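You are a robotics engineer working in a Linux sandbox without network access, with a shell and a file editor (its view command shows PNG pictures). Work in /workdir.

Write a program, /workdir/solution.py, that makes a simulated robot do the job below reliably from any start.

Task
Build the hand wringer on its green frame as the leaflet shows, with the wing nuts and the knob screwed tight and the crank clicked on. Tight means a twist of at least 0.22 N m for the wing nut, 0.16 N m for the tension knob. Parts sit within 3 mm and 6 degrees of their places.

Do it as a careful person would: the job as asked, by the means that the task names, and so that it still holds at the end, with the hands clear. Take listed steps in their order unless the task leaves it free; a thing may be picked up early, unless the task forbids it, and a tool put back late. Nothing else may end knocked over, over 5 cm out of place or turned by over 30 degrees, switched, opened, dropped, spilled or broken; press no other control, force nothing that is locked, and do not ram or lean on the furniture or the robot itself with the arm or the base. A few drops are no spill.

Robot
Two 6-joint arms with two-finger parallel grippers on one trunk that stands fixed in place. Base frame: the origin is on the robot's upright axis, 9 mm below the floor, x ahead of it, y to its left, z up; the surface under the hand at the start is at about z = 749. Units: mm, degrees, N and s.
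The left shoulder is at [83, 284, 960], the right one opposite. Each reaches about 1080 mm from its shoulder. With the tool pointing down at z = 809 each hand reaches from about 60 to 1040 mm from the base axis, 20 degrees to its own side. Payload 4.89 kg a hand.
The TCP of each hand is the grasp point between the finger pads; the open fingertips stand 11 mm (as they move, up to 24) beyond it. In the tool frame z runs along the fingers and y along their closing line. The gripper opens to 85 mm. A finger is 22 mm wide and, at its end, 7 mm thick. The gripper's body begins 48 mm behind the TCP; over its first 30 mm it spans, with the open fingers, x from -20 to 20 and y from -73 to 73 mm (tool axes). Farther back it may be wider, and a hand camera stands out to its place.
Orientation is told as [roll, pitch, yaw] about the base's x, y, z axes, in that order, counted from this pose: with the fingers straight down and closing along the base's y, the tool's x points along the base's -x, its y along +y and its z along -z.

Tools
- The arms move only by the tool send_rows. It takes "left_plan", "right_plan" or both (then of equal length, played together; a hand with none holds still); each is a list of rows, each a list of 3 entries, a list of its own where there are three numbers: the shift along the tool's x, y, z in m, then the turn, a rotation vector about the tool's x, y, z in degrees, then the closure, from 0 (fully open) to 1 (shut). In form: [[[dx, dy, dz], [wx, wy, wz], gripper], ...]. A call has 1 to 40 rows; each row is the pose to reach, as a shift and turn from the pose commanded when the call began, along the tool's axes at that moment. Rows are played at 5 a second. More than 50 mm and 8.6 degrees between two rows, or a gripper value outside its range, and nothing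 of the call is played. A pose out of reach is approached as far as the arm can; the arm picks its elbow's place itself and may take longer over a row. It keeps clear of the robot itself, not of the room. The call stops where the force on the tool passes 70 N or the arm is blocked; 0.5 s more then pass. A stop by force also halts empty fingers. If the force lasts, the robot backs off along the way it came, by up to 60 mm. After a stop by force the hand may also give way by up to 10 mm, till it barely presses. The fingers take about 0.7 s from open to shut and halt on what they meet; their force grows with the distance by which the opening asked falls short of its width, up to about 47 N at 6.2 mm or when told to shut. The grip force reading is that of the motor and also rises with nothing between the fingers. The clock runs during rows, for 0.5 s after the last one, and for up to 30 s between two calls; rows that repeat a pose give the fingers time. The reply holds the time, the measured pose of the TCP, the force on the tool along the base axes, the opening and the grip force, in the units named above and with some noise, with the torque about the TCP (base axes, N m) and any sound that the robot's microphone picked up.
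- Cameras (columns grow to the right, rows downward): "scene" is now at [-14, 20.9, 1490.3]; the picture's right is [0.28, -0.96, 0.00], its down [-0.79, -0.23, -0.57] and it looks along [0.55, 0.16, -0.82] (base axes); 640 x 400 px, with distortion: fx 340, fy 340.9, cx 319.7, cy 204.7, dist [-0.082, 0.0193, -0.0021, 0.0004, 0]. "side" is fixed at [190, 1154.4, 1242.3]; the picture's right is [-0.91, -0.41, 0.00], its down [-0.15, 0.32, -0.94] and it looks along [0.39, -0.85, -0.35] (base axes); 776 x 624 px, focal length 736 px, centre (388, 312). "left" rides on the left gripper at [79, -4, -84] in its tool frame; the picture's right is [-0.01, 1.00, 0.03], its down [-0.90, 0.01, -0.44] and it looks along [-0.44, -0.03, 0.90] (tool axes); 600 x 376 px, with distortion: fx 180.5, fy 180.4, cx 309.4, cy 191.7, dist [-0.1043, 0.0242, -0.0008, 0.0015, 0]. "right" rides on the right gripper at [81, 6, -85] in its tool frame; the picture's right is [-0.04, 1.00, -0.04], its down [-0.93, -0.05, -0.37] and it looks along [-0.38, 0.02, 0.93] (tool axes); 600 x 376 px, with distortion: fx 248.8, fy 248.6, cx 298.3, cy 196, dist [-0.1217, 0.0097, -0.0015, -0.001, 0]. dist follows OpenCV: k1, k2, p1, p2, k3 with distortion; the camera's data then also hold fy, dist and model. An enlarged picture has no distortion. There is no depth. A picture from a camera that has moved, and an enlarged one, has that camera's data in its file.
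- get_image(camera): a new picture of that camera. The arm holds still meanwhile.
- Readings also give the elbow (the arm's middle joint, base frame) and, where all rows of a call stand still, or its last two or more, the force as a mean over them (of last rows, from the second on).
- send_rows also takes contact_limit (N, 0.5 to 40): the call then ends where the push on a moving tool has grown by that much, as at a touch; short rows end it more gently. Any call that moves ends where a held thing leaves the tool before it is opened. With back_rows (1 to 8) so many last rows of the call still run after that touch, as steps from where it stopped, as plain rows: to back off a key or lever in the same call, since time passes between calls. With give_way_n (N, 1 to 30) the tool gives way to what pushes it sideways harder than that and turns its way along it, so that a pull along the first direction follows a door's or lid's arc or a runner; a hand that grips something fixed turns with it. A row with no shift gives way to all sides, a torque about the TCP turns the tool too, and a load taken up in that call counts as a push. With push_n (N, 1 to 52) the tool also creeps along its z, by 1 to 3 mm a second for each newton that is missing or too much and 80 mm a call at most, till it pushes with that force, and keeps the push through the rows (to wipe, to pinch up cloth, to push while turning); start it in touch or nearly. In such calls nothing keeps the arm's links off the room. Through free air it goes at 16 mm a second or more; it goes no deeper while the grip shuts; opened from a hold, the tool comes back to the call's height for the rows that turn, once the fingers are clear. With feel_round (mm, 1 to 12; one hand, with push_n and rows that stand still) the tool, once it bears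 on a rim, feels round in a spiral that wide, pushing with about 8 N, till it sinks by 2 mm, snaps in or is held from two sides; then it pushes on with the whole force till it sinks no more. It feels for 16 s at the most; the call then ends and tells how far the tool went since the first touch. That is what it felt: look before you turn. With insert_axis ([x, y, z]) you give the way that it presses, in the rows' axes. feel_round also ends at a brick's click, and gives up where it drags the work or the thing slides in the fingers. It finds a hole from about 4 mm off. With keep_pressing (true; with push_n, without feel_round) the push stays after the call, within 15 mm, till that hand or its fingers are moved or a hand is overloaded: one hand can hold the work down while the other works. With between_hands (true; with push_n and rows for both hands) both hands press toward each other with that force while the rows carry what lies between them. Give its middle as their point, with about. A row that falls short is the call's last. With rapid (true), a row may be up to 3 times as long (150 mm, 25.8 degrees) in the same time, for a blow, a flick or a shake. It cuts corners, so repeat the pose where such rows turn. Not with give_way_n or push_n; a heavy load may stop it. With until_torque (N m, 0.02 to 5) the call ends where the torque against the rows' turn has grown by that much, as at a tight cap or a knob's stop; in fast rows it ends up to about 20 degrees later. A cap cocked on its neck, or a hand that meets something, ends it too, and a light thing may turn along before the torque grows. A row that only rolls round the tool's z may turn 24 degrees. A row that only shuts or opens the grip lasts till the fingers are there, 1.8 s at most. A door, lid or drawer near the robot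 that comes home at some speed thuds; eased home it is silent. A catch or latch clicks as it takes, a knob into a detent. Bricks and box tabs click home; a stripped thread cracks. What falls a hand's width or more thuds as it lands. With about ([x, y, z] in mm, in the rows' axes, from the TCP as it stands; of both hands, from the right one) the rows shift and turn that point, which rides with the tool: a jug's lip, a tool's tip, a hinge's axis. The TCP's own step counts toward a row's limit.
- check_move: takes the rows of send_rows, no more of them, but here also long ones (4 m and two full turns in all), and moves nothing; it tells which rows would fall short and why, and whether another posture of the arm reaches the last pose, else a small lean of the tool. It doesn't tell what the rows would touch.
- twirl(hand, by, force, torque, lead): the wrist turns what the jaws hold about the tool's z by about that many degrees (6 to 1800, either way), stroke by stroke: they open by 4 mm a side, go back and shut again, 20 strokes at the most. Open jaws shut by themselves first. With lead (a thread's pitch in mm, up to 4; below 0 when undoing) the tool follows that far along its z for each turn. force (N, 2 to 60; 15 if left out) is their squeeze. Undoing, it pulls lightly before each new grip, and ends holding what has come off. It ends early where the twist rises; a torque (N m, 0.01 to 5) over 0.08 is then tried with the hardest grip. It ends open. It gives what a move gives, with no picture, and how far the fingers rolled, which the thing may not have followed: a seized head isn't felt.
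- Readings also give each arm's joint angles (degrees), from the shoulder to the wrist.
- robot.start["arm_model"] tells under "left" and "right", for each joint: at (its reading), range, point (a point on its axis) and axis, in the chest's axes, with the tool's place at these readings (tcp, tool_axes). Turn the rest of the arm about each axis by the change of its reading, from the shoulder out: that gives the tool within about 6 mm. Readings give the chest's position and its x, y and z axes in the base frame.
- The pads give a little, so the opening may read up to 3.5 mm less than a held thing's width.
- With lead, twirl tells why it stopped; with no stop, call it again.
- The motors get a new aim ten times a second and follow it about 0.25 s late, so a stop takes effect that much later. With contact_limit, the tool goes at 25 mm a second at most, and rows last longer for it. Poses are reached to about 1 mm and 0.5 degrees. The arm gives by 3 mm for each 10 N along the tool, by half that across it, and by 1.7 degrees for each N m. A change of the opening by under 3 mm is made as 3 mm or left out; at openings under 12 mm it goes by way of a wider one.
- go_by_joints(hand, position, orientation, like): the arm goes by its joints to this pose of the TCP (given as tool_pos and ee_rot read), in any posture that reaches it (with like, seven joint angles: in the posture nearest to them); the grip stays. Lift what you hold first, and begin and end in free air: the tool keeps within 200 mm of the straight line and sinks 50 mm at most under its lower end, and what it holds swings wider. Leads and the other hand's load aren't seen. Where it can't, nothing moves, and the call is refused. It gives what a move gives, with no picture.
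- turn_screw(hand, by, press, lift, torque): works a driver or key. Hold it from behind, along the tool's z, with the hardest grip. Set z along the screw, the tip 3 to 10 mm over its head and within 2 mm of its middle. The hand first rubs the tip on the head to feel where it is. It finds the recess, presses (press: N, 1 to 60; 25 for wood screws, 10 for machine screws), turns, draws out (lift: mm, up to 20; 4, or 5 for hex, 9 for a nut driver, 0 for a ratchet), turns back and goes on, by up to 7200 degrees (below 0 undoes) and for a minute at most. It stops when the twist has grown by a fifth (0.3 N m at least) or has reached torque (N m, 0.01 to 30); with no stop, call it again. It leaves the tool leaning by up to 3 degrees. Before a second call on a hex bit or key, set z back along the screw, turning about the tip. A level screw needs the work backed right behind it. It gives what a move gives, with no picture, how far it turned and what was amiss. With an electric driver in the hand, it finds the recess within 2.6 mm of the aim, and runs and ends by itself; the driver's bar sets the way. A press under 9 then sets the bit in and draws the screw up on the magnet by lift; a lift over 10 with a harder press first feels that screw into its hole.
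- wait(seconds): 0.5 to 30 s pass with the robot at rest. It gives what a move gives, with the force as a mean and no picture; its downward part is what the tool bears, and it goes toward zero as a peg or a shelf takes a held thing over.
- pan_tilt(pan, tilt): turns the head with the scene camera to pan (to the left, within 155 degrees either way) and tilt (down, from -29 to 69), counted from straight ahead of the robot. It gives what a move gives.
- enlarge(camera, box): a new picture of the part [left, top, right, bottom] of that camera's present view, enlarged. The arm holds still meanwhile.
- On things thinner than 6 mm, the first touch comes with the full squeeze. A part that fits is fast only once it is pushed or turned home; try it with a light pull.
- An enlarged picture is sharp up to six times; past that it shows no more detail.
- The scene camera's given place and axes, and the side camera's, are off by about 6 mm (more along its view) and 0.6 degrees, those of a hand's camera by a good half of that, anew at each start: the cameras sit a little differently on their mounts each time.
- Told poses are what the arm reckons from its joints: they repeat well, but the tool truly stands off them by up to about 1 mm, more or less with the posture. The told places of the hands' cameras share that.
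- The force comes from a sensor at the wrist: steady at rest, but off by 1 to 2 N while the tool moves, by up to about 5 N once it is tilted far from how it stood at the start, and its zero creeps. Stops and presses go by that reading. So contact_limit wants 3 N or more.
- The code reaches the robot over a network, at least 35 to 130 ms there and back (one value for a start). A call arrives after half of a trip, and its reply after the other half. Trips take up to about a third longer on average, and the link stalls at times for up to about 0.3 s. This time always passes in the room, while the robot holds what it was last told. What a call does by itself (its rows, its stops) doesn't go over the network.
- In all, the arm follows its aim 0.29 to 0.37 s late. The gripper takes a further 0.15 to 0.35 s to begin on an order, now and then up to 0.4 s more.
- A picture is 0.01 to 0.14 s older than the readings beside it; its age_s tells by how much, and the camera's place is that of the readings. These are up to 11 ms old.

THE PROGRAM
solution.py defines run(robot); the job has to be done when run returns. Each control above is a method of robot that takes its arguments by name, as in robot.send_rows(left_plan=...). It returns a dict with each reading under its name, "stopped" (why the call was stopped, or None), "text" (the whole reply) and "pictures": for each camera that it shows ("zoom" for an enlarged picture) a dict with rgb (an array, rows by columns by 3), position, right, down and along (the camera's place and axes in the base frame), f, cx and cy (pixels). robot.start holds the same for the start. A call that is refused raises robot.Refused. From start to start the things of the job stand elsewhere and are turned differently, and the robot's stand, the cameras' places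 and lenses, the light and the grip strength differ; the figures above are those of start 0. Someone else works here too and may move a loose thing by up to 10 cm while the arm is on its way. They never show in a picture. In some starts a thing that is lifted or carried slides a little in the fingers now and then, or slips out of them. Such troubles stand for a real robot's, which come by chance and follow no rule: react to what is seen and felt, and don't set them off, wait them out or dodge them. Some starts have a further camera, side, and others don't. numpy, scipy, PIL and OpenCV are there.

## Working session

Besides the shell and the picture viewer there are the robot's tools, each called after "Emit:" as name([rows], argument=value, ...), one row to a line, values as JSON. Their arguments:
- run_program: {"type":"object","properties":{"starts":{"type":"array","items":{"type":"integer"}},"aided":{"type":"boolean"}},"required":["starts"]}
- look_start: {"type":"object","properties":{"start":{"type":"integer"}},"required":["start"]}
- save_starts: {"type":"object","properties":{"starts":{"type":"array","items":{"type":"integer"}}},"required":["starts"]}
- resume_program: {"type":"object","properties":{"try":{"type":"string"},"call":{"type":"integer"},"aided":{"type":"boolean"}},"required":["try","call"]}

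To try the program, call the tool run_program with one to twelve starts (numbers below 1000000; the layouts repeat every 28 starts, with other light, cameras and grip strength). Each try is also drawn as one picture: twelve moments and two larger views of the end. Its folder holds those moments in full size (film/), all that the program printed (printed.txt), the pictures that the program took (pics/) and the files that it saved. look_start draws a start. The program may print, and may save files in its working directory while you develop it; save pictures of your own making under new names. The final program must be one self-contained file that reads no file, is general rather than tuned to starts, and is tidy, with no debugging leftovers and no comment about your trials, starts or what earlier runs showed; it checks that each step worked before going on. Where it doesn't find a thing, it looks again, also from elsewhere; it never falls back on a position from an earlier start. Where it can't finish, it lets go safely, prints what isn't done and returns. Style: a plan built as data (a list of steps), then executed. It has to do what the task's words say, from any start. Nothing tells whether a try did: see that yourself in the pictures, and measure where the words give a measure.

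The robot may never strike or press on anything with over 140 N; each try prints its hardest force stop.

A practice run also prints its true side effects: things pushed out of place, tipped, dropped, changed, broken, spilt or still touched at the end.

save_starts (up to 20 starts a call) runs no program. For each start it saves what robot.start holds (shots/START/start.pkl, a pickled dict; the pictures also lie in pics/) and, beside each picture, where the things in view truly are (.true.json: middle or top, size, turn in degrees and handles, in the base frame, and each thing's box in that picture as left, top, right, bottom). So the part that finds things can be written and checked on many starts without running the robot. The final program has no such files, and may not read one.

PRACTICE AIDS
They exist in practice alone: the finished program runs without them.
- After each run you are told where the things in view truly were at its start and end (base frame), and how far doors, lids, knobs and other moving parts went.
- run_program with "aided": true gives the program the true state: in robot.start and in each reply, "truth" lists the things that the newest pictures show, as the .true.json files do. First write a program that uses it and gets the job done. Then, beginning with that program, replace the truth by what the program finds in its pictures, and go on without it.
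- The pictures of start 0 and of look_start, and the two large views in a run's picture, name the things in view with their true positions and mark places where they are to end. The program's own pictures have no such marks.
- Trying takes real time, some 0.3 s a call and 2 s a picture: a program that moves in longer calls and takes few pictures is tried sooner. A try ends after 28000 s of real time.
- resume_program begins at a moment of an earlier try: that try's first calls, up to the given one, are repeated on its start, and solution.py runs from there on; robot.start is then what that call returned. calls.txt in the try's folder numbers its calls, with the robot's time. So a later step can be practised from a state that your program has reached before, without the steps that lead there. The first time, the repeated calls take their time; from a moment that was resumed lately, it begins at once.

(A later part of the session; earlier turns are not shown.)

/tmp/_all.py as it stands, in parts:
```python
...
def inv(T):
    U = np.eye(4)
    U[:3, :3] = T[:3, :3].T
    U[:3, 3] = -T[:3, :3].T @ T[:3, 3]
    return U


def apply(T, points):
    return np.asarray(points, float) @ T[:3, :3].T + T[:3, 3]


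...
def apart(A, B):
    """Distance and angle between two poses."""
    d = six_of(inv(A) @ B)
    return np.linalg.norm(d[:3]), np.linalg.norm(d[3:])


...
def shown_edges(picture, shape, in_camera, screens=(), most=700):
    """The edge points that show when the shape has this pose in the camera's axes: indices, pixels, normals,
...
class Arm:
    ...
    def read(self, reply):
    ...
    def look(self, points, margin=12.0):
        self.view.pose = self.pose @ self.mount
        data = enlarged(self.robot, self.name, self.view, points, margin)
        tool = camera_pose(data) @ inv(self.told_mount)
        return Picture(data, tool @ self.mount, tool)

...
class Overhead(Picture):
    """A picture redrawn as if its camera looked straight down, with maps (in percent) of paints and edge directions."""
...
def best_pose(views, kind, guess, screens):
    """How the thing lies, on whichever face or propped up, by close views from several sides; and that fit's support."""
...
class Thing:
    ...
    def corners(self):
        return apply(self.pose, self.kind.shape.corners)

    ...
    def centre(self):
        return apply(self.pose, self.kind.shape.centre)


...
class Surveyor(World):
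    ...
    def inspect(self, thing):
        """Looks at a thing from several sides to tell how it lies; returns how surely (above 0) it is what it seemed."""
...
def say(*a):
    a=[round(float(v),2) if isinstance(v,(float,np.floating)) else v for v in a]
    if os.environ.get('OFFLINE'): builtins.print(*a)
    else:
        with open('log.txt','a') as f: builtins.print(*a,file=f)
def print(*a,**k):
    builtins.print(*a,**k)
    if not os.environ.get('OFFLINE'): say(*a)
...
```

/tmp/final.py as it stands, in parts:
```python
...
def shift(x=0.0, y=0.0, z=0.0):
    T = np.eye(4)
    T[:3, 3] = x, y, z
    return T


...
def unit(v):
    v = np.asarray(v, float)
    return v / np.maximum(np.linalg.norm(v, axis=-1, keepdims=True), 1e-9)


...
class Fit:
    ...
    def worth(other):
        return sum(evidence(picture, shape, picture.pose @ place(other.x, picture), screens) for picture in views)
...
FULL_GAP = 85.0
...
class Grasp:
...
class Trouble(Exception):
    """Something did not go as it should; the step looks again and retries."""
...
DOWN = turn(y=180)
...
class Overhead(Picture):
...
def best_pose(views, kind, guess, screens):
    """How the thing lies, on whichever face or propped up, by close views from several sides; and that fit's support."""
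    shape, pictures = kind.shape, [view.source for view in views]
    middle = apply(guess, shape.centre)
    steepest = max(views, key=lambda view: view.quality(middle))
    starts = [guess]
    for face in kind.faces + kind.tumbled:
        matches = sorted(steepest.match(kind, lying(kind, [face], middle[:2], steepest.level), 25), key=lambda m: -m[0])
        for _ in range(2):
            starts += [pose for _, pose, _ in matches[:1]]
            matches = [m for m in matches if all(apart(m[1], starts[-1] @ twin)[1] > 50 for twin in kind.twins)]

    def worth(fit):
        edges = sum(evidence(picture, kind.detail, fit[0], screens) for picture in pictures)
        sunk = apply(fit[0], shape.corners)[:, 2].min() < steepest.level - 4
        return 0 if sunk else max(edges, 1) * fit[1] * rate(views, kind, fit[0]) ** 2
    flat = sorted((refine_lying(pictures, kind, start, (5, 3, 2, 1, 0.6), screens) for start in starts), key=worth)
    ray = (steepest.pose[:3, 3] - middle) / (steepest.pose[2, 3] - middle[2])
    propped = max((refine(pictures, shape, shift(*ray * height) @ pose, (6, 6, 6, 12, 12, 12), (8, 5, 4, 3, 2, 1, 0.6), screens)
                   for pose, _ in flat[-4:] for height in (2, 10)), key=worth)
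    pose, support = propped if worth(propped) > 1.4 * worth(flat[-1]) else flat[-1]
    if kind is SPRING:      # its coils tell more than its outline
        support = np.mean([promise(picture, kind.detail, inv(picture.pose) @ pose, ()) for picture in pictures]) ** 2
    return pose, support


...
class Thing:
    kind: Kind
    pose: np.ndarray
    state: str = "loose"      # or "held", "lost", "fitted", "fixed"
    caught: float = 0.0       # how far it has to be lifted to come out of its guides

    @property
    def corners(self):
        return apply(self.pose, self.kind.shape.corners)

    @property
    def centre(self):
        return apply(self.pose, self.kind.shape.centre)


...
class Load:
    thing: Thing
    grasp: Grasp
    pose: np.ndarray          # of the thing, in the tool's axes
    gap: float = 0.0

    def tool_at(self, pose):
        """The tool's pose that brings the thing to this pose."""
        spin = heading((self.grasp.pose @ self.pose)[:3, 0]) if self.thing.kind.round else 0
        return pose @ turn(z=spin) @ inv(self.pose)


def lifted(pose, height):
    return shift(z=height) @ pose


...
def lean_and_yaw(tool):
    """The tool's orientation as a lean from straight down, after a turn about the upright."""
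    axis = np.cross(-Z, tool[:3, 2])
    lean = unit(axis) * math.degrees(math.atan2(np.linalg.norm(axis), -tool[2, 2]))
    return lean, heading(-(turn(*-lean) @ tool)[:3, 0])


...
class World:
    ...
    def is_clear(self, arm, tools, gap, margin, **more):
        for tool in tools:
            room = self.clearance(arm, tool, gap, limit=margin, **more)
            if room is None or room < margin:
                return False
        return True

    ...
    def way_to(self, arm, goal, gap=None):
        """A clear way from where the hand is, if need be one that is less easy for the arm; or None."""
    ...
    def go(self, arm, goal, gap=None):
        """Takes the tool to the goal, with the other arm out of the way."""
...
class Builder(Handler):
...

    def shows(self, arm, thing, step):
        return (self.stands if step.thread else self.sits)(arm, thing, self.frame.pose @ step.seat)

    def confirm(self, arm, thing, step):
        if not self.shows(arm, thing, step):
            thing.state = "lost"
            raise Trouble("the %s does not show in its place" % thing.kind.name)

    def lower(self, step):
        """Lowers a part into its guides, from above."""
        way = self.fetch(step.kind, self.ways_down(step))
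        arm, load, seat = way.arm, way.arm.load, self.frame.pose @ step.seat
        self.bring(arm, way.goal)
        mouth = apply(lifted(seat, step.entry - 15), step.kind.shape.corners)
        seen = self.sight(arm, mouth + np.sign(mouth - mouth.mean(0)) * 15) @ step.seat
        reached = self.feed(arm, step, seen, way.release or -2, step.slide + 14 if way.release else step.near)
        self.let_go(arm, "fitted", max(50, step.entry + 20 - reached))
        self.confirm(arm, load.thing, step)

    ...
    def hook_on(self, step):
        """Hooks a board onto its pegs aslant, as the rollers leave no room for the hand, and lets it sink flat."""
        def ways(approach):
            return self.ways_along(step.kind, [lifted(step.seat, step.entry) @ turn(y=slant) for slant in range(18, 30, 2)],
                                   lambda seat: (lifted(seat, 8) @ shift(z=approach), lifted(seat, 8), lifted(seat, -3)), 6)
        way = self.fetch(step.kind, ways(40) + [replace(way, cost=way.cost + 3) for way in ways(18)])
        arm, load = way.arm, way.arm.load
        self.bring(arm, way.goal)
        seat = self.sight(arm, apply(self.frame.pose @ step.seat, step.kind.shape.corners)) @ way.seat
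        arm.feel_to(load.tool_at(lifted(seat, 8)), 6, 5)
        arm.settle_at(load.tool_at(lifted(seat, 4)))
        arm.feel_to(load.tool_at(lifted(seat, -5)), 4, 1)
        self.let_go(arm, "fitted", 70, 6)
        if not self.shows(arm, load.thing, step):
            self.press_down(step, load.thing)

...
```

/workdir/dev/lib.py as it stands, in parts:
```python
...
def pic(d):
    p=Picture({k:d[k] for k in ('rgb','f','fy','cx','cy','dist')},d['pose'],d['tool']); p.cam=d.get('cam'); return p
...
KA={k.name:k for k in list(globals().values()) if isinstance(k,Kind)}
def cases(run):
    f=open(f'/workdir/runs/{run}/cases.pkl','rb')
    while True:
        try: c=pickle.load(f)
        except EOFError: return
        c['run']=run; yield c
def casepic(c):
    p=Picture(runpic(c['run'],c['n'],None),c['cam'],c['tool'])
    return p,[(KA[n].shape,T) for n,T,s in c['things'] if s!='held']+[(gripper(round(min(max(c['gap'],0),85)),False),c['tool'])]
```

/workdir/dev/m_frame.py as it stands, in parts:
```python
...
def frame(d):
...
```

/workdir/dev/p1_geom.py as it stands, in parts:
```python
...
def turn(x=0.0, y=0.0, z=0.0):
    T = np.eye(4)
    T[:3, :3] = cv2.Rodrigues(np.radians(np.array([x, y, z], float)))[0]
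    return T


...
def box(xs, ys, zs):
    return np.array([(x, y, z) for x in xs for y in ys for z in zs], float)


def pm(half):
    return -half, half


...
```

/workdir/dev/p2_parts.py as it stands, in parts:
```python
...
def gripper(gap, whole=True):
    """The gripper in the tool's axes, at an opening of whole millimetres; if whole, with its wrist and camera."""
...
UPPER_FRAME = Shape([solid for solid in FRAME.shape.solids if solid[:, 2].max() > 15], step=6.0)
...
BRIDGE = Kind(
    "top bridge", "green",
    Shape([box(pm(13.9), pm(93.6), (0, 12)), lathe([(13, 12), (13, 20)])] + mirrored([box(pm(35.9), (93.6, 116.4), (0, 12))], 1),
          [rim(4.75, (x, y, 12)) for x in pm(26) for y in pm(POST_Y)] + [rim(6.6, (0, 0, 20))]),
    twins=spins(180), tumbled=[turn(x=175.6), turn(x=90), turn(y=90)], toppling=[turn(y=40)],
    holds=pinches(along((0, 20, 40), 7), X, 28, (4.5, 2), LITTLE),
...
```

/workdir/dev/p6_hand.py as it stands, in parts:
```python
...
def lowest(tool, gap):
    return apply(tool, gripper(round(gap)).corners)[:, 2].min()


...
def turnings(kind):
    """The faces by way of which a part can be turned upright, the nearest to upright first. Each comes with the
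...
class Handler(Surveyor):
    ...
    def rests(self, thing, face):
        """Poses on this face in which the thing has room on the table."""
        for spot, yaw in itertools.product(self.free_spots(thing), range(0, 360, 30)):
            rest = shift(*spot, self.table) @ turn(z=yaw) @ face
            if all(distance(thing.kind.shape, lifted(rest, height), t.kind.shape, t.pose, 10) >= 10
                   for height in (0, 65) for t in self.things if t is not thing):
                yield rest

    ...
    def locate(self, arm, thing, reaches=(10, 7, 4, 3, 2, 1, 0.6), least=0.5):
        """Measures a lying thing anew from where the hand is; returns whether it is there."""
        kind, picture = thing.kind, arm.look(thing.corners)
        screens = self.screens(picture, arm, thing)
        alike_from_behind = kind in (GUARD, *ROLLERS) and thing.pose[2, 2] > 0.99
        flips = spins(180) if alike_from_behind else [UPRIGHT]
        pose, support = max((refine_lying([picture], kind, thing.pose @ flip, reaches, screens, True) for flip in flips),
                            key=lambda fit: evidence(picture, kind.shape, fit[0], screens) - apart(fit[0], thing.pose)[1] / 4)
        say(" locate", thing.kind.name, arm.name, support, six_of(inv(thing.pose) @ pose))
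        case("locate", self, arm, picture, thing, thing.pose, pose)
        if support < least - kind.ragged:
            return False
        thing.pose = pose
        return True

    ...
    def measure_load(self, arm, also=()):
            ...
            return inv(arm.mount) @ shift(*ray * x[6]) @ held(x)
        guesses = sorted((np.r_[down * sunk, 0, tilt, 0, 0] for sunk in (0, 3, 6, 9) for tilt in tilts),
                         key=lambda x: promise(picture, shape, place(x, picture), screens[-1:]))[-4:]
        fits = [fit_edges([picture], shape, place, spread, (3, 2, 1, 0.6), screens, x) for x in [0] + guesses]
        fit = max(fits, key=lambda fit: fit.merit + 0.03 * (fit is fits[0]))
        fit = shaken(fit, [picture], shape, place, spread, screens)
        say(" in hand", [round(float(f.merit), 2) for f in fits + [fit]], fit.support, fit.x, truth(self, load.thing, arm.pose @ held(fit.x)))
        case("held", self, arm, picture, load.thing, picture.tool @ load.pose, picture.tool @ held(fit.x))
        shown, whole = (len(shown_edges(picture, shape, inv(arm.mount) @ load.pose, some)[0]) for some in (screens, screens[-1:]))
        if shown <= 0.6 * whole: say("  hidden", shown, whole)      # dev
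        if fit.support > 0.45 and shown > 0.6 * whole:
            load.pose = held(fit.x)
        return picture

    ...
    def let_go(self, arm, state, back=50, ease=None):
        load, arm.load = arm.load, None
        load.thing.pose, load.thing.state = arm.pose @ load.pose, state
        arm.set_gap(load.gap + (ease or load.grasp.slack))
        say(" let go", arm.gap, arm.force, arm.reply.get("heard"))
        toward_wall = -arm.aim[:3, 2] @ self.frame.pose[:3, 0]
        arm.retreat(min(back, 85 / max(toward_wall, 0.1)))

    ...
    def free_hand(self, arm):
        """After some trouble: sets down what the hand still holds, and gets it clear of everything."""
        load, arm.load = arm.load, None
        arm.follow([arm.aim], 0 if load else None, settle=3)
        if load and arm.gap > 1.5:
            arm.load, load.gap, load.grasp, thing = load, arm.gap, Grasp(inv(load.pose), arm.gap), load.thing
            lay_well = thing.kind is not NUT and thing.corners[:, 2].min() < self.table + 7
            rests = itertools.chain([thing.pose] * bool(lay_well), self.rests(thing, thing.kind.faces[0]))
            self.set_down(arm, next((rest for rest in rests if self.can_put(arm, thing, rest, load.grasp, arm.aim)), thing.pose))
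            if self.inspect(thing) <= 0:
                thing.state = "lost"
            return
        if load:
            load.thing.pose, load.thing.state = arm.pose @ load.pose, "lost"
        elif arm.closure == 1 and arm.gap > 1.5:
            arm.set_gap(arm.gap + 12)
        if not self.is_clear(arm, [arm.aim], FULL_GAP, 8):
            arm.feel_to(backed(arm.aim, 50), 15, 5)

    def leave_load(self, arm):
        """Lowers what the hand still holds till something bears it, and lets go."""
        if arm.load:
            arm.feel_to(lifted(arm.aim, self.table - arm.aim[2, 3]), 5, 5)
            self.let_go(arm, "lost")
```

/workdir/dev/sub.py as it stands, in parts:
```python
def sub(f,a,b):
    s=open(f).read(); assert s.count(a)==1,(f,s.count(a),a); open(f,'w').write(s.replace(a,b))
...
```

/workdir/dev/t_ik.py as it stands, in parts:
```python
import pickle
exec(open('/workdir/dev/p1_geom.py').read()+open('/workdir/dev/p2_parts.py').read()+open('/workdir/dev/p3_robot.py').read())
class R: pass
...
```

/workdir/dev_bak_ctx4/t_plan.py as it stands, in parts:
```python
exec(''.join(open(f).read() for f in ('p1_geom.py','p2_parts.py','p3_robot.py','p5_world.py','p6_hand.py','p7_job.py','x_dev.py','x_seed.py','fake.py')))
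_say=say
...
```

```bash
cd /workdir/dev && cat sub.py && grep -n "def shown_edges" -A22 p1_geom.py && grep -n "def evidence" -A14 p1_geom.py && grep -n "def refine(" -A22 p1_geom.py && grep -n "def promise" -A12 p1_geom.py; grep -n "def fit_edges" -A48 p1_geom.py
```

```text
def sub(f,a,b):
    s=open(f).read(); assert s.count(a)==1,(f,s.count(a),a); open(f,'w').write(s.replace(a,b))
def cut(f,a,b,new):
    """replace from a up to (not including) b; b None = to the end"""
    s=open(f).read(); assert s.count(a)==1,(f,s.count(a),a); i=s.index(a); j=len(s) if b is None else s.index(b,i+1); open(f,'w').write(s[:i]+new+s[j:])
252:def shown_edges(picture, shape, in_camera, screens=(), most=700):
253-    """The edge points that show when the shape has this pose in the camera's axes: indices, pixels, normals,
254-    and which are on an outline. Screens are other shapes, with their poses in the base frame, that may hide it."""
255-    index, outline = shape.edges_seen(inv(in_camera)[:3, 3], most)
256-    points = apply(in_camera, shape.points[index])
257-    uv = picture.pixels(points)
258-    along = picture.pixels(points + 0.2 * shape.along[index] @ in_camera[:3, :3].T) - uv
259-    keep = picture.inside(uv, 3) & (points[:, 2] > 20)
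260-    keep &= np.linalg.norm(along, axis=1) * points[:, 2] > 0.05 * picture.f[0]
261-    for screen, pose in screens:
262-        if keep.any():
263-            T = inv(pose) @ picture.pose
264-            keep[keep] = ~screen.hides(T[:3, 3], apply(T, points[keep]))
265-    return index[keep], uv[keep], unit(along[keep])[:, ::-1] * [1, -1], outline[keep]
266-
267-
268-def edge_offsets(picture, uv, normal, reach, choices=3):
269-    """The strongest edges across each point within reach pixels: their offsets and strengths."""
270-    steps = np.arange(-math.ceil(reach) - 2, math.ceil(reach) + 3)
271-    line = uv[:, None] + normal[:, None] * steps[:, None]
272-    side = (normal[:, ::-1] * [1, -1])[:, None]
273-    profile = sum(sample(picture.smooth, line + k * side) for k in (-2, -1, 0, 1, 2)) / 5
274-    slope = np.linalg.norm(profile[:, 2:] - profile[:, :-2], axis=2) / 2
300:def evidence(picture, shape, pose, screens):
301-    """The length (mm) of the picture's edges that the shape accounts for, less that of its edges which are not there."""
302-    index, uv, normal, _ = shown_edges(picture, shape, inv(picture.pose) @ pose, screens, None)
303-    if len(index) < 5:
304-        return 0
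305-    scale = picture.scale(apply(pose, shape.centre))
306-    offset, strength = edge_offsets(picture, uv, normal, max(0.7 * scale, 1), 1)
307-    held = np.clip((strength[:, 0] - 1) / 3, 0, 1)
308-    uv = uv + normal * offset * (held[:, None] > 0)
309-    gaps = uv[:, None] - uv
310-    same = (np.linalg.norm(gaps, axis=2) < 5 * scale) & (np.abs((gaps * normal).sum(2)) < 1.5)
311-    return 10 * (held - 0.5) @ (shape.weight[index] / (same @ shape.weight[index]))
312-
313-
314-@dataclass
366:def refine(views, shape, pose, spread, reaches, screens=(), axes=None, shake=False):
367-    """The shape's pose fitted to the pictures, and the fit's support. The six spreads count about the shape's
368-    middle, along the given axes (those of the base if none are given)."""
369-    pivot = shift(*apply(pose, shape.centre))
370-    if axes is not None:
371-        pivot[:3, :3] = axes[:3, :3]
372-    rest = inv(pivot) @ pose
373-
374-    def place(x, picture):
375-        return inv(picture.pose) @ pivot @ motion(x) @ rest
376-    fit = fit_edges(views, shape, place, spread, reaches, screens)
377-    if shake:
378-        fit = shaken(fit, views, shape, place, spread, screens)
379-    return pivot @ motion(fit.x) @ rest, fit.support
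294:def promise(picture, shape, in_camera, screens):
295-    """A quick measure of how well the picture's edges agree with this pose."""
296-    match = edge_matches(picture, shape, in_camera, 1.2, screens, 200)
297-    return match[4].max(1).mean() if match else 0
298-
299-
300-def evidence(picture, shape, pose, screens):
301-    """The length (mm) of the picture's edges that the shape accounts for, less that of its edges which are not there."""
302-    index, uv, normal, _ = shown_edges(picture, shape, inv(picture.pose) @ pose, screens, None)
303-    if len(index) < 5:
304-        return 0
305-    scale = picture.scale(apply(pose, shape.centre))
306-    offset, strength = edge_offsets(picture, uv, normal, max(0.7 * scale, 1), 1)
321:def fit_edges(views, shape, place, spread, reaches, screens=(), start=0.0):
322-    """Finds the numbers x for which the shape, at place(x, picture) in each camera's axes, lies on the pictures'
323-    edges. spread tells how far each number may be from zero; reaches (mm) are the search widths, round by round."""
324-    x, spread = np.zeros(len(spread)) + start, np.asarray(spread, float)
325-    for reach in reaches:
326-        matches = [(picture, edge_matches(picture, shape, place(x, picture), reach, screens)) for picture in views]
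327-        matches = [(picture, *match) for picture, match in matches if match]
328-        for narrowing in (0.7, 0.5, 0.35, 0.3):
329-            lhs, rhs, held, shown = np.diag(1 / spread ** 2), -x / spread ** 2, np.zeros(2), np.full(2, 1e-9)
330-            for picture, index, normal, outline, found, trust, width in matches:
331-                def across(y):
332-                    return (picture.pixels(apply(place(y, picture), shape.points[index])) * normal).sum(1)
333-                now = across(x)
334-                slope = np.stack([(across(x + 0.01 * e) - now) / 0.01 for e in np.eye(len(x))], 1)
335-                miss = found - now[:, None]
336-                vote = trust * np.exp(-0.5 * (miss / max(width * narrowing, 0.7)) ** 2)
337-                pick = vote.argmax(1)[:, None]
338-                miss, vote = np.take_along_axis(miss, pick, 1)[:, 0], np.take_along_axis(vote, pick, 1)[:, 0]
339-                length = shape.weight[index]
340-                lhs += slope.T @ (slope * (0.5 * vote * length)[:, None])
341-                rhs += slope.T @ (miss * 0.5 * vote * length)
342-                met = np.abs(miss) < max(1.5, width / 2)
343-                held += (length * outline * np.minimum(1, 3 * vote)) @ met, length @ np.sqrt(vote)
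344-                shown += length @ outline, length.sum()
345-            x = x + np.linalg.solve(lhs, rhs)
346-    return Fit(x, *held / shown)
347-
348-
349-def shaken(fit, views, shape, place, spread, screens):
350-    """The best of a fit and of further fits from close by, as it may have caught on a neighbouring edge;
351-    a large shape may also have caught with its long edges alone, far from its place."""
352-    def refit(start):
353-        return fit_edges(views, shape, place, spread, (1.2, 0.8, 0.6), screens, start)
354-
355-    def worth(other):
356-        return sum(evidence(picture, shape, picture.pose @ place(other.x, picture), screens) for picture in views)
357-    sizes = np.r_[[1.6] * 3, [min(8, 100 / shape.radius)] * 3, np.zeros(len(spread) - 6)]
358-    steps = np.diag(sizes)[(np.array(spread) >= 1) & (sizes > 0)]
359-    if shape.radius > 45:
360-        rivals = [refit(max((fit.x + k * step for k in range(-12, 13) if abs(k) > 1),
361-                            key=lambda x: promise(views[0], shape, place(x, views[0]), screens[-1:]))) for step in steps]
362-        fit = max([fit] + rivals, key=lambda other: worth(other) + 15 * (other is fit))
363-    return max([fit] + [refit(fit.x + sign * step) for step in steps for sign in (-1, 1)], key=lambda other: other.merit)
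364-
365-
366-def refine(views, shape, pose, spread, reaches, screens=(), axes=None, shake=False):
367-    """The shape's pose fitted to the pictures, and the fit's support. The six spreads count about the shape's
368-    middle, along the given axes (those of the base if none are given)."""
369-    pivot = shift(*apply(pose, shape.centre))
```

```bash
cd /workdir && ls runs | sed 's/_start.*//' | sort | uniq -c | tail -22 | tr '\n' ' '; echo; ls runs/*/cases.pkl | wc -l; ls runs/*/inspect.pkl | wc -l; df -h /workdir | tail -1; cat dev/t_plan.py | head -60
```

```text
      1 032       8 033       8 034       8 035       6 036       8 037       8 038       8 039       8 040       8 041       8 042       4 046       8 047       8 048       8 049       8 050       8 051      10 052       9 053       4 054       2 055       6 056 
113
91
/dev/vda        252G   17G   65G  21% /
# offline planning test: python3 t_plan.py sweep.pkl...
exec(open('/workdir/dev/lib.py').read()); exec(open('/workdir/dev/fake.py').read())
_say=say; LOG=[]
def say(*a):
    if a[0]=='==': LOG.append('%s:%s%.0f'%(a[1].split()[0][:5],a[2][0],a[3])+('@%d'%a[5] if len(a)>5 and a[5] else '')+('/%d'%a[4] if 'board' in a[1] else ''))
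    if a[0]=='draw out': LOG.append('(DRAW%s%d,%.1f,%d)'%(a[2][0],a[3],a[4],a[5]))
    if a[0]=='relay': LOG.append('(R%s%s)'%(a[2][0],'' if a[7][2]>.99 else a[7].round(1)))
def dbg(*a): pass
Arm.look=lambda *a: None
World.screens=lambda *a: []
def refine(v,s,pose,*a): return pose,1
KA={k.name:k for k in globals().values() if isinstance(k,Kind)}
def world(f):
    d=pickle.load(open(f,'rb')); r=FakeRobot(0); w=faked(Builder)(r)
    w.things=[Thing(KA[t[0]],t[1],t[2] if len(t)>2 else 'fixed' if t[0] in ('frame','leaflet','cradle') else 'loose') for t in d['things']]; w.frame=w.of(FRAME)[0]
    w.area=np.vstack([t.corners[:,:2] for t in w.things if t.kind is not LEAFLET]); return w
if __name__=='__main__':
  for f in sys.argv[1:]:
    w=world(f); LOG.clear(); t0=time.process_time()
    for step in PLAN:
        t=time.process_time()
        try:
            getattr(w,step.put)(step)
            if step.secure==('tighten',):
                a,pa=w.way_over([t for t in w.of(step.kind,'fitted') if w.is_at(t,step)][0],w.arms); w.go(a,pa[0],53); w.go(a,pa[1]); LOG.append('T%s%.0f'%(a.name[0],np.linalg.norm(lean_and_yaw(pa[2])[0])))
            for sk in step.secure if step.kind is CRANK else (): getattr(w,sk)(step,[t for t in w.of(step.kind,'fitted') if w.is_at(t,step)][0])
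        except (Trouble,ValueError,IndexError) as e:
            LOG.append('FAIL[%s: %s]'%(step.kind.name,e))
            for a in w.arms: a.load=None
        t=time.process_time()-t
        if t>8: LOG.append('cpu%d'%t)
    _say(f.split('/')[-2],[k.name for k in w.missing()],' '.join(LOG),'|',round(time.process_time()-t0),w.robot.rows)
```

```bash
cd /workdir/dev && cat > t_grip.py <<'EOF'
exec(open('/workdir/dev/lib.py').read())
rows=[]
for f in sorted(glob.glob('/workdir/runs/0[45]*/cases.pkl')):
    run=f.split('/')[-2]
    if run[:3]<'047': continue
    prev=None
    for c in cases(run):
        if c['what']=='locate':
            kind=KA[c['kind']]
            ingrip = prev is not None and prev['what']=='locate' and prev['kind']==c['kind'] and c['n']-prev['n']<9 and np.linalg.norm(c['tool'][:3,3]-apply(c['before'],kind.shape.centre))<kind.shape.radius+25 and c['gap']<prev['gap']-3
            try: p,scr=casepic(c)
            except Exception as e: prev=c; continue
            a,b,w=(len(shown_edges(p,kind.shape,inv(p.pose)@c['before'],s)[0]) for s in (scr,scr[-1:],()))
            d=apart(c['before'],c['after']); m=np.linalg.norm(apply(c['after']-c['before'],kind.shape.centre))
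            rows.append((run,c['n'],c['kind'],ingrip,a,b,w,m,d[1]))
        prev=c
pickle.dump(rows,open('/tmp/grip.pkl','wb'))
G=[r for r in rows if r[3]]
print(len(rows),len(G))
for r in sorted(G,key=lambda r:r[4]/max(r[5],1))[:25]: print(r[:3],r[4:7],round(r[4]/r[5],2),round(r[7],1),round(r[8],1))
print('largest shifts')
for r in sorted(G,key=lambda r:-r[7])[:25]: print(r[:3],r[4:7],round(r[4]/r[5],2),round(r[7],1),round(r[8],1))
print('hover')
for r in sorted([r for r in rows if not r[3]],key=lambda r:r[4]/max(r[5],1))[:15]: print(r[:3],r[4:7],round(r[4]/max(r[5],1),2),round(r[7],1),round(r[8],1))
EOF
timeout 560 python3 t_grip.py
```

```text
1702 779
('051_start303', 191, 'coil spring') (0, 168, 168) 0.0 0.0 0.0
('051_start303', 214, 'coil spring') (0, 168, 168) 0.0 0.0 0.0
('056_start326', 61, 'pale bearing block') (53, 256, 278) 0.21 6.9 5.9
('050_start298', 92, 'pale bearing block') (87, 253, 266) 0.34 1.6 0.4
('051_start298', 81, 'pale bearing block') (88, 253, 266) 0.35 1.5 0.5
('047_start270', 81, 'pale bearing block') (130, 249, 268) 0.52 0.8 0.2
('051_start303', 503, 'wing nut') (138, 236, 246) 0.58 1.2 0.3
('050_start295', 138, 'white roller') (242, 335, 409) 0.72 0.6 0.0
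('050_start294', 108, 'pale bearing block') (177, 243, 265) 0.73 1.7 0.1
('048_start283', 45, 'drip pan') (302, 397, 397) 0.76 1.0 0.2
('048_start283', 202, 'pressure bar') (165, 179, 179) 0.92 2.4 0.3
('050_start293', 198, 'gear guard') (429, 451, 462) 0.95 0.5 0.1
('050_start292', 63, 'drip pan') (375, 388, 399) 0.97 0.5 0.2
('056_start338', 203, 'gear guard') (447, 453, 464) 0.99 0.5 0.0
('047_start270', 63, 'drip pan') (421, 421, 432) 1.0 0.4 0.0
('047_start270', 96, 'pale bearing block') (260, 260, 274) 1.0 0.8 0.2
('047_start270', 111, 'grey roller') (329, 329, 363) 1.0 0.1 0.0
('047_start270', 128, 'white roller') (329, 329, 363) 1.0 0.5 0.0
('047_start270', 146, 'dark bearing block') (196, 196, 249) 1.0 0.3 0.0
('047_start270', 164, 'dark bearing block') (356, 356, 380) 1.0 0.5 0.1
('047_start270', 178, 'coil spring') (169, 169, 172) 1.0 0.8 0.0
('047_start270', 192, 'coil spring') (149, 149, 172) 1.0 1.2 0.0
('047_start270', 207, 'pressure bar') (227, 227, 260) 1.0 0.6 0.3
('047_start270', 223, 'gear guard') (453, 453, 464) 1.0 1.0 0.3
('047_start270', 242, 'top bridge') (389, 389, 486) 1.0 1.3 0.1
largest shifts
('050_start298', 45, 'drip pan') (423, 423, 432) 1.0 13.3 0.5
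('056_start326', 61, 'pale bearing block') (53, 256, 278) 0.21 6.9 5.9
('051_start303', 45, 'drip pan') (420, 420, 432) 1.0 2.8 0.1
('048_start279', 231, 'pressure bar') (198, 198, 216) 1.0 2.8 0.0
('050_start298', 211, 'pressure bar') (229, 229, 254) 1.0 2.8 0.2
('050_start293', 182, 'pressure bar') (218, 218, 260) 1.0 2.6 0.1
('051_start298', 204, 'pressure bar') (232, 232, 259) 1.0 2.6 0.2
('050_start298', 75, 'drip pan') (421, 421, 432) 1.0 2.6 0.4
('048_start283', 202, 'pressure bar') (165, 179, 179) 0.92 2.4 0.3
('050_start298', 543, 'feed board') (266, 266, 278) 1.0 2.4 0.0
('048_start280', 45, 'drip pan') (432, 432, 432) 1.0 2.4 0.2
('048_start280', 176, 'coil spring') (172, 172, 172) 1.0 2.4 0.0
('051_start296', 211, 'pressure bar') (243, 243, 243) 1.0 2.3 0.1
('048_start283', 183, 'coil spring') (168, 168, 168) 1.0 2.2 0.0
('051_start299', 183, 'pressure bar') (260, 260, 260) 1.0 2.2 0.0
('050_start294', 568, 'tension knob') (343, 343, 343) 1.0 2.1 0.9
('048_start282', 159, 'coil spring') (146, 146, 170) 1.0 2.1 0.0
('050_start298', 470, 'tension knob') (331, 331, 358) 1.0 2.0 3.1
('056_start335', 582, 'tension knob') (329, 329, 342) 1.0 2.0 3.1
('048_start278', 400, 'wing nut') (218, 218, 218) 1.0 2.0 11.5
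('050_start299', 438, 'tension knob') (344, 344, 344) 1.0 2.0 0.7
('048_start281', 413, 'tension knob') (362, 362, 362) 1.0 1.9 0.3
('047_start270', 467, 'tension knob') (370, 370, 370) 1.0 1.8 0.3
('056_start336', 206, 'pressure bar') (188, 188, 225) 1.0 1.8 0.2
('056_start319', 347, 'wing nut') (231, 231, 244) 1.0 1.8 0.4
hover
('051_start303', 232, 'coil spring') (109, 170, 170) 0.64 0.8 0.0
('051_start303', 496, 'wing nut') (171, 244, 244) 0.7 0.6 0.9
('047_start275', 169, 'coil spring') (126, 170, 170) 0.74 2.1 0.0
('050_start295', 134, 'white roller') (351, 468, 468) 0.75 0.5 0.0
('051_start303', 210, 'coil spring') (89, 116, 116) 0.77 0.8 0.0
('051_start303', 187, 'coil spring') (93, 116, 116) 0.8 1.0 0.0
('048_start283', 41, 'drip pan') (396, 432, 432) 0.92 2.5 2.8
('048_start281', 41, 'drip pan') (397, 432, 432) 0.92 1.1 0.0
('050_start292', 59, 'drip pan') (397, 432, 432) 0.92 0.5 0.0
('048_start283', 198, 'pressure bar') (241, 260, 260) 0.93 0.8 0.1
('047_start277', 39, 'drip pan') (402, 432, 432) 0.93 0.8 0.0
('056_start326', 57, 'pale bearing block') (358, 366, 366) 0.98 0.4 0.0
('056_start338', 199, 'gear guard') (407, 415, 415) 0.98 1.4 0.2
('056_start338', 42, 'drip pan') (424, 432, 432) 0.98 0.9 0.0
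('048_start282', 41, 'drip pan') (425, 432, 432) 0.98 0.8 0.3
```

```bash
cd /workdir/dev && PYTHONPATH=. python3 - <<'EOF'
from sub import *
sub('p2_parts.py',"tumbled=[turn(x=175.6), turn(x=90), turn(y=90)], toppling=[turn(y=40)],","tumbled=[turn(x=175.6), turn(x=180), turn(x=90), turn(y=90)], toppling=[turn(y=40)],")
sub('p1_geom.py','''def edge_offsets(picture, uv, normal, reach, choices=3):''','''def is_hidden(picture, shape, pose, screens):
    """Whether other things hide much of what the last of the screens, the hand, leaves in view of the shape."""
    shown, whole = (len(shown_edges(picture, shape, inv(picture.pose) @ pose, some)[0]) for some in (screens, screens[-1:]))
    return shown <= 0.6 * whole


def edge_offsets(picture, uv, normal, reach, choices=3):''')
sub('p6_hand.py','''        shown, whole = (len(shown_edges(picture, shape, inv(arm.mount) @ load.pose, some)[0]) for some in (screens, screens[-1:]))
        if shown <= 0.6 * whole: say("  hidden", shown, whole)      # dev
        if fit.support > 0.45 and shown > 0.6 * whole:
''','''        if is_hidden(picture, shape, picture.tool @ load.pose, screens): say("  hidden")      # dev
        if fit.support > 0.45 and not is_hidden(picture, shape, picture.tool @ load.pose, screens):
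''')
sub('p6_hand.py','''        """Measures a lying thing anew from where the hand is; returns whether it is there."""
        kind, picture = thing.kind, arm.look(thing.corners)
        screens = self.screens(picture, arm, thing)
''','''        """Measures a lying thing anew from where the hand is, unless it is hidden; returns False if it is not there."""
        kind, picture = thing.kind, arm.look(thing.corners)
        screens = self.screens(picture, arm, thing)
        if is_hidden(picture, kind.shape, thing.pose, screens):
            say("  hidden", kind.name)      # dev
            return True
''')
EOF
cat > t_insp.py <<'EOF'
import sys; ARG=sys.argv[1:]; sys.argv=['x']
exec(open('/workdir/dev/lib.py').read())
def all_insp(pat,kind):
    for f in sorted(glob.glob('/workdir/runs/%s/inspect.pkl'%pat)):
        h=open(f,'rb')
        while True:
            try: c=pickle.load(h)
            except EOFError: break
            if kind in c['kind']: c['run']=f.split('/')[-2]; yield c
for c in all_insp(ARG[0],ARG[1]):
    kind=KA[c['kind']]; frame=[T for n,T,s in c['things'] if n=='frame'][0]; table=frame[2,3]
    g=Thing(kind,c['guess']); r=kind.shape.radius+30
    space=box(pm(r),pm(r),(0,max(40,np.ptp(g.corners[:,2]))))+[*g.centre[:2],table]
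    pics=[pic(d) for d in c['pics']]
    views=[Overhead(p,space,[(UPPER_FRAME,frame),(gripper(85,False),p.tool)]) for p in pics]
    back=[(UPPER_FRAME if n=='frame' else KA[n].shape,T) for n,T,s in c['things'] if s not in('held','lost')]
    pose,sup=best_pose(views,kind,c['guess'],back)
    print(c['run'],c['n'],'was',c['after'][2,:3],round(apply(c['after'],kind.shape.corners)[:,2].min()-table,1),'now',pose[2,:3],round(apply(pose,kind.shape.corners)[:,2].min()-table,1),round(sup,2))
EOF
timeout 560 python3 t_insp.py '0[345]*' bridge; python3 - <<'EOF'
exec(open('/workdir/dev/lib.py').read())
for f,s,t in turnings(BRIDGE): print(f[2,:3],len(s),len(t))
EOF
```

```text
  best pose [(0, np.float64(0.16), np.float64(0.39), [0.0, 1.0, 0.0]), (1, np.float64(0.49), np.float64(0.71), [0.0, 0.1, -1.0]), (898, np.float64(0.88), np.float64(0.82), [0.0, 0.0, 1.0]), (904, np.float64(0.88), np.float64(0.82), [0.0, 0.0, 1.0]), (910, np.float64(0.88), np.float64(0.82), [0.0, 0.0, 1.0])]
035_start233 522 was [0. 0. 1.] 0.4 now [0. 0. 1.] 0.4 0.88
  best pose [(0, np.float64(0.13), np.float64(0.37), [0.0, 1.0, -0.0]), (90, np.float64(0.6), np.float64(0.68), [-0.0, 0.1, -1.0]), (992, np.float64(0.95), np.float64(0.81), [0.0, 0.0, 1.0]), (995, np.float64(0.95), np.float64(0.81), [0.0, 0.0, 1.0]), (998, np.float64(0.95), np.float64(0.81), [0.0, 0.0, 1.0])]
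039_start241 242 was [0. 0. 1.] -0.5 now [0. 0. 1.] -0.5 0.95
  best pose [(13, np.float64(0.48), np.float64(0.67), [0.0, -0.0, -1.0]), (25, np.float64(0.57), np.float64(0.66), [0.0, 0.1, -1.0]), (892, np.float64(0.88), np.float64(0.81), [0.0, -0.0, 1.0]), (892, np.float64(0.88), np.float64(0.81), [0.0, -0.0, 1.0]), (892, np.float64(0.88), np.float64(0.81), [0.0, -0.0, 1.0])]
040_start246 262 was [ 0. -0.  1.] 0.2 now [ 0. -0.  1.] 0.2 0.88
  best pose [(29, np.float64(0.58), np.float64(0.66), [0.0, 0.1, -1.0]), (41, np.float64(0.51), np.float64(0.67), [0.0, -0.0, -1.0]), (941, np.float64(0.89), np.float64(0.82), [0.0, 0.0, 1.0]), (941, np.float64(0.89), np.float64(0.82), [0.0, 0.0, 1.0]), (938, np.float64(0.89), np.float64(0.81), [0.0, 0.0, 1.0])]
040_start246 285 was [0. 0. 1.] 0.3 now [0. 0. 1.] 0.3 0.89
  best pose [(0, np.float64(0.18), np.float64(0.36), [-0.0, 1.0, 0.0]), (106, np.float64(0.61), np.float64(0.69), [-0.0, 0.1, -1.0]), (990, np.float64(0.93), np.float64(0.82), [0.0, 0.0, 1.0]), (995, np.float64(0.93), np.float64(0.82), [0.0, 0.0, 1.0]), (990, np.float64(0.93), np.float64(0.82), [0.0, 0.0, 1.0])]
040_start250 485 was [0. 0. 1.] 0.5 now [0. 0. 1.] 0.5 0.93
  best pose [(46, np.float64(0.55), np.float64(0.61), [0.0, 0.0, -1.0]), (64, np.float64(0.62), np.float64(0.62), [0.0, 0.1, -1.0]), (892, np.float64(0.96), np.float64(0.74), [-0.0, -0.0, 1.0]), (892, np.float64(0.96), np.float64(0.74), [-0.0, -0.0, 1.0]), (895, np.float64(0.96), np.float64(0.74), [-0.0, -0.0, 1.0])]
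041_start262 361 was [-0. -0.  1.] 0.0 now [-0. -0.  1.] 0.0 0.96
  best pose [(0, np.float64(0.1), np.float64(0.36), [-0.0, 1.0, 0.0]), (38, np.float64(0.54), np.float64(0.67), [0.0, 0.1, -1.0]), (831, np.float64(0.87), np.float64(0.8), [-0.0, 0.0, 1.0]), (832, np.float64(0.87), np.float64(0.81), [-0.0, 0.0, 1.0]), (833, np.float64(0.87), np.float64(0.81), [-0.0, 0.0, 1.0])]
048_start283 250 was [-0.  0.  1.] 0.1 now [-0.  0.  1.] 0.1 0.87
  best pose [(0, np.float64(0.11), np.float64(0.35), [-0.0, 1.0, -0.0]), (10, np.float64(0.52), np.float64(0.69), [0.0, 0.1, -1.0]), (867, np.float64(0.88), np.float64(0.81), [0.0, 0.0, 1.0]), (872, np.float64(0.88), np.float64(0.81), [0.0, 0.0, 1.0]), (877, np.float64(0.88), np.float64(0.81), [0.0, 0.0, 1.0])]
050_start293 249 was [0. 0. 1.] -0.3 now [0. 0. 1.] -0.3 0.88
  best pose [(55, np.float64(0.61), np.float64(0.67), [0.0, 0.1, -1.0]), (116, np.float64(0.61), np.float64(0.7), [-0.0, 0.0, -1.0]), (786, np.float64(0.91), np.float64(0.79), [0.0, -0.0, 1.0]), (786, np.float64(0.91), np.float64(0.79), [-0.0, -0.0, 1.0]), (792, np.float64(0.91), np.float64(0.79), [0.0, -0.0, 1.0])]
050_start294 279 was [-0. -0.  1.] -0.0 now [-0. -0.  1.] -0.0 0.91
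  best pose [(65, np.float64(0.59), np.float64(0.64), [-0.0, 0.1, -1.0]), (69, np.float64(0.59), np.float64(0.62), [0.0, 0.0, -1.0]), (702, np.float64(0.83), np.float64(0.75), [0.0, -0.0, 1.0]), (703, np.float64(0.83), np.float64(0.75), [0.0, -0.0, 1.0]), (703, np.float64(0.83), np.float64(0.75), [0.0, -0.0, 1.0])]
050_start295 288 was [ 0. -0.  1.] -0.1 now [ 0. -0.  1.] -0.1 0.83
  best pose [(68, np.float64(0.6), np.float64(0.63), [-0.0, 0.1, -1.0]), (74, np.float64(0.49), np.float64(0.67), [0.0, -0.0, -1.0]), (672, np.float64(0.82), np.float64(0.75), [0.0, -0.0, 1.0]), (677, np.float64(0.82), np.float64(0.75), [0.0, -0.0, 1.0]), (676, np.float64(0.82), np.float64(0.75), [0.0, -0.0, 1.0])]
050_start295 309 was [ 0. -0.  1.] 0.1 now [ 0. -0.  1.] 0.1 0.82
  best pose [(59, np.float64(0.54), np.float64(0.69), [0.0, 0.1, -1.0]), (75, np.float64(0.58), np.float64(0.67), [0.0, 0.1, -1.0]), (644, np.float64(0.85), np.float64(0.76), [-0.0, -0.0, 1.0]), (783, np.float64(0.94), np.float64(0.8), [-0.0, 0.0, -1.0]), (783, np.float64(0.94), np.float64(0.8), [-0.0, 0.0, -1.0])]
056_start319 259 was [-0. -0.  1.] 6.7 now [-0.  0. -1.] -0.1 0.94
[0. 0. 1.] 63 0
[-0.64  0.    0.77] 82 0
[0. 1. 0.] 28 3
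[-1.  0.  0.] 4 4
[ 0.    0.08 -1.  ] 40 6
[ 0.  0. -1.] 38 4
```

```bash
cd /workdir/dev && grep -n '"lost"' *.py | grep -v "^p[0-9]" | cut -c1-120; grep -n "'lost'" *.py | cut -c1-140; cat fake.py | head -70
```

```text
t_insp.py:16:    back=[(UPPER_FRAME if n=='frame' else KA[n].shape,T) for n,T,s in c['things'] if s not in('held','lost')]
x_exp.py:8:            for t in [t for t in w.things if t.state=='lost']: w.things.remove(t); w.find_again(t.kind,t.centre)
x_exp.py:20:            if not w.locate(way.arm,t): t.state='lost'
x_flip.py:31:                    if nut.state=='lost': w.things.remove(nut); w.find_again(NUT,nut.centre)
x_flip.py:36:            for t in w.of(NUT,'lost'): w.things.remove(t); w.find_again(NUT,t.centre)
# offline stand-in: perfect motion, no pictures; used to test planning only
class FakeRobot:
    Refused=type('Refused',(Exception,),{})
    def __init__(s,n):
        s.start=pickle.load(open(f'/workdir/shots/{n}/start.pkl','rb')); s.state=dict(s.start); s.rows=0; s.calls=0; s.w=None; s._n=0
        s.T={}
        for a in ('left','right'):
            T=shift(*s.start[a+'_tool_pos']); T[:3,:3]=Rotation.from_euler('xyz',s.start[a+'_ee_rot'],degrees=True).as_matrix()@DOWN[:3,:3]; s.T[a]=T
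    def send_rows(s,left_plan=None,right_plan=None,**k):
        s.calls+=1
        for a,rows in (('left',left_plan),('right',right_plan)):
            if not rows: continue
            assert len(rows)<=40
            P=[np.eye(4)]+[motion(np.r_[np.array(r[0])*1000,r[1]]) for r in rows]
            for A,B in zip(P,P[1:]):
                d,an=apart(A,B); d6=six_of(inv(A)@B)
                assert d<=50.01 and (an<=8.6 or (d<.5 and an<=24 and np.linalg.norm(d6[3:5])<.3)),(d,an)
            s.rows+=len(rows); s.T[a]=s.T[a]@P[-1]
            s.state[a+'_tool_pos']=list(s.T[a][:3,3]); s.state[a+'_ee_rot']=list(Rotation.from_matrix((s.T[a]@inv(DOWN))[:3,:3]).as_euler('xyz',degrees=True))
            s.state[a+'_finger_gap']=max(85*(1-rows[-1][2]),getattr(s,'width',0))
        s.state['stopped']='touch' if k.get('contact_limit') and getattr(s,'touch',0) else None
        return dict(s.state)
    def wait(s,**k): return dict(s.state)
def faked(cls):
    class F(cls):
        def locate(s,arm,thing,*a): return True
        def pick(s,arm,thing,grasp): s.robot.width=grasp.width; super().pick(arm,thing,grasp)
        def measure_load(s,arm,also=()): return type('P',(),{'tool':np.eye(4)})
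        def sight(s,arm,points): return s.frame.pose
        def sits(s,arm,thing,seat): thing.pose=seat; return True
        def stands(s,*a): return True
        def let_go(s,*a): s.robot.width=0; super().let_go(*a)
        def set_down(s,arm,rest):
            t=arm.load.thing; super().set_down(arm,rest)
            if any(np.allclose(rest[2,:3],f[2,:3]) for f in t.kind.toppling): t.pose=shift(*rest[:2,3],s.table)@turn(z=heading(rest[:3,1])-90)@t.kind.faces[0]
        def draw_out(s,thing): s.drawn=thing; s.robot.width=5; return super().draw_out(thing)
        def find_again(s,*a):
            t=getattr(s,'drawn',None); s.drawn=None
            if t and t not in s.things: t.state='loose'; t.pose=lifted(t.pose,-4); s.things.append(t); return True
            return False
        def find_turn(s,thing,shape,seat,angles):
            super().find_turn(thing,shape,seat,angles)
            if shape is SQUARE: return seat@turn(y=6)
            s.wound=getattr(s,'wound',0)+1
            return seat@turn(y=(0,-84,5,0)[s.wound%4])
        def way_round(s,*a):
            r=super().way_round(*a); LOG.append('W%s%s'%(r[0].name[0],np.r_[lean_and_yaw(r[1][0])].round()[[0,1,3]])); return r
        def press_on(s,step,thing):
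            seat = s.frame.pose @ step.seat
            s.prod(thing, apply(seat, [(0, -31, 0)]), seat[:3, 1] * [1, 1, 0])
    return F
```

```bash
cd /workdir/dev && PYTHONPATH=. python3 - <<'EOF'
from sub import *
sub('p4_see.py','''    pose, support = propped if worth(propped) > 1.4 * worth(flat[-1]) else flat[-1]
''','''    on_the_table = apply(flat[-1][0], shape.corners)[:, 2].min() < steepest.level + kind.raised + 4
    pose, support = propped if worth(propped) > (1.4 if on_the_table else 1.15) * worth(flat[-1]) else flat[-1]
''')
sub('p5_world.py','''    gap: float = 0.0

    def tool_at''','''    gap: float = 0.0
    troubles: int = 0         # how many it has been held through

    def tool_at''')
sub('p5_world.py','''# or "held", "lost", "fitted", "fixed"''','''# or "held", "fitted", "fixed", or "lost" where it has to be looked at again''')
sub('p6_hand.py','''            arm.load, load.gap, load.grasp, thing = load, arm.gap, Grasp(inv(load.pose), arm.gap), load.thing
''','''            arm.load, load.gap, load.grasp, thing = load, arm.gap, Grasp(inv(load.pose), arm.gap), load.thing
            load.troubles += 1
            if load.troubles > 2:
                self.put_aside(arm)
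                return
''')
sub('p6_hand.py','''    def leave_load(self, arm):
''','''    def put_aside(self, arm):
        """Leaves a load that has slid far on a bare spot, as nearly on its first face as the hand can lean."""
        load, shape = arm.load, arm.load.thing.kind.shape
        for most, rest in itertools.product((45, 20, 0), list(self.rests(load.thing, load.thing.kind.faces[0]))):
            lean, yaw = lean_and_yaw(load.tool_at(rest))
            tool = turn(*unit(lean) * min(np.linalg.norm(lean), most)) @ turn(z=yaw) @ DOWN
            bottom = min(lowest(tool, arm.gap), apply(tool @ load.pose, shape.corners)[:, 2].min())
            tool = shift(*apply(rest - tool @ load.pose, shape.centre)[:2], self.table - bottom) @ tool
            if self.is_clear(arm, [lifted(tool, up) for up in (5, 20, 35)], min(arm.gap + 13, FULL_GAP), 4, load=load) \\
                    and self.way_to(arm, lifted(tool, 35)):
                self.go(arm, lifted(tool, 35))
                break
        self.leave_load(arm)

    def leave_load(self, arm):
''')
sub('p7_job.py','''        if not self.shows(arm, thing, step):
            thing.state = "lost"
            raise Trouble("the %s does not show in its place" % thing.kind.name)
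''','''        if not self.shows(arm, thing, step):
            raise Trouble("the %s does not show in its place" % thing.kind.name)
''')
sub('p7_job.py','''    def shows(self, arm, thing, step):
        return (self.stands if step.thread else self.sits)(arm, thing, self.frame.pose @ step.seat)
''','''    def shows(self, arm, thing, step):
        """Whether the thing shows in the step's place; only then does it count as fitted."""
        there = (self.stands if step.thread else self.sits)(arm, thing, self.frame.pose @ step.seat)
        thing.state = "fitted" if there else "lost"
        return there
''')
sub('p7_job.py','''self.let_go(arm, "fitted", max(50, step.entry + 20 - reached))''','''self.let_go(arm, "lost", max(50, step.entry + 20 - reached))''')
sub('p7_job.py','''self.let_go(arm, "fitted", 70, 6)''','''self.let_go(arm, "lost", 70, 6)''')
EOF
sed -i 's/"lost"/"unsure"/g' p*.py; sed -i "s/'lost'/'unsure'/g" x_exp.py x_flip.py; sed -i "s/('held','lost')/('held','lost','unsure')/" t_insp.py
grep -n '"unsure"' p*.py | cut -c1-170; python3 strip.py /tmp/final.py; awk 'length>130' /tmp/final.py
```

```text
p5_world.py:9:    state: str = "loose"      # or "held", "fitted", "fixed", or "unsure" where it has to be looked at again
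p5b_survey.py:242:                if t is not but and t.state not in ("held", "unsure") and (paint in t.kind.paints or t.kind in FACING)]
p6_hand.py:219:            thing.state = "unsure"
p6_hand.py:235:            thing.state = "unsure"
p6_hand.py:243:            self.let_go(arm, "unsure")
p6_hand.py:353:            thing.state = "unsure"
p6_hand.py:401:                    other.state = "unsure"
p6_hand.py:435:                thing.state = "unsure"
p6_hand.py:438:            load.thing.pose, load.thing.state = arm.pose @ load.pose, "unsure"
p6_hand.py:462:            self.let_go(arm, "unsure")
p7_job.py:138:        thing.state = "fitted" if there else "unsure"
p7_job.py:154:        self.let_go(arm, "unsure", max(50, step.entry + 20 - reached))
p7_job.py:254:        self.let_go(arm, "unsure", 70, 6)
p7_job.py:331:            thing.state = "unsure"
p7_job.py:405:                for thing in [thing for thing in self.things if thing.state == "unsure"]:
unknown set()
unused set() set()
2467 lines; over 140: []
```

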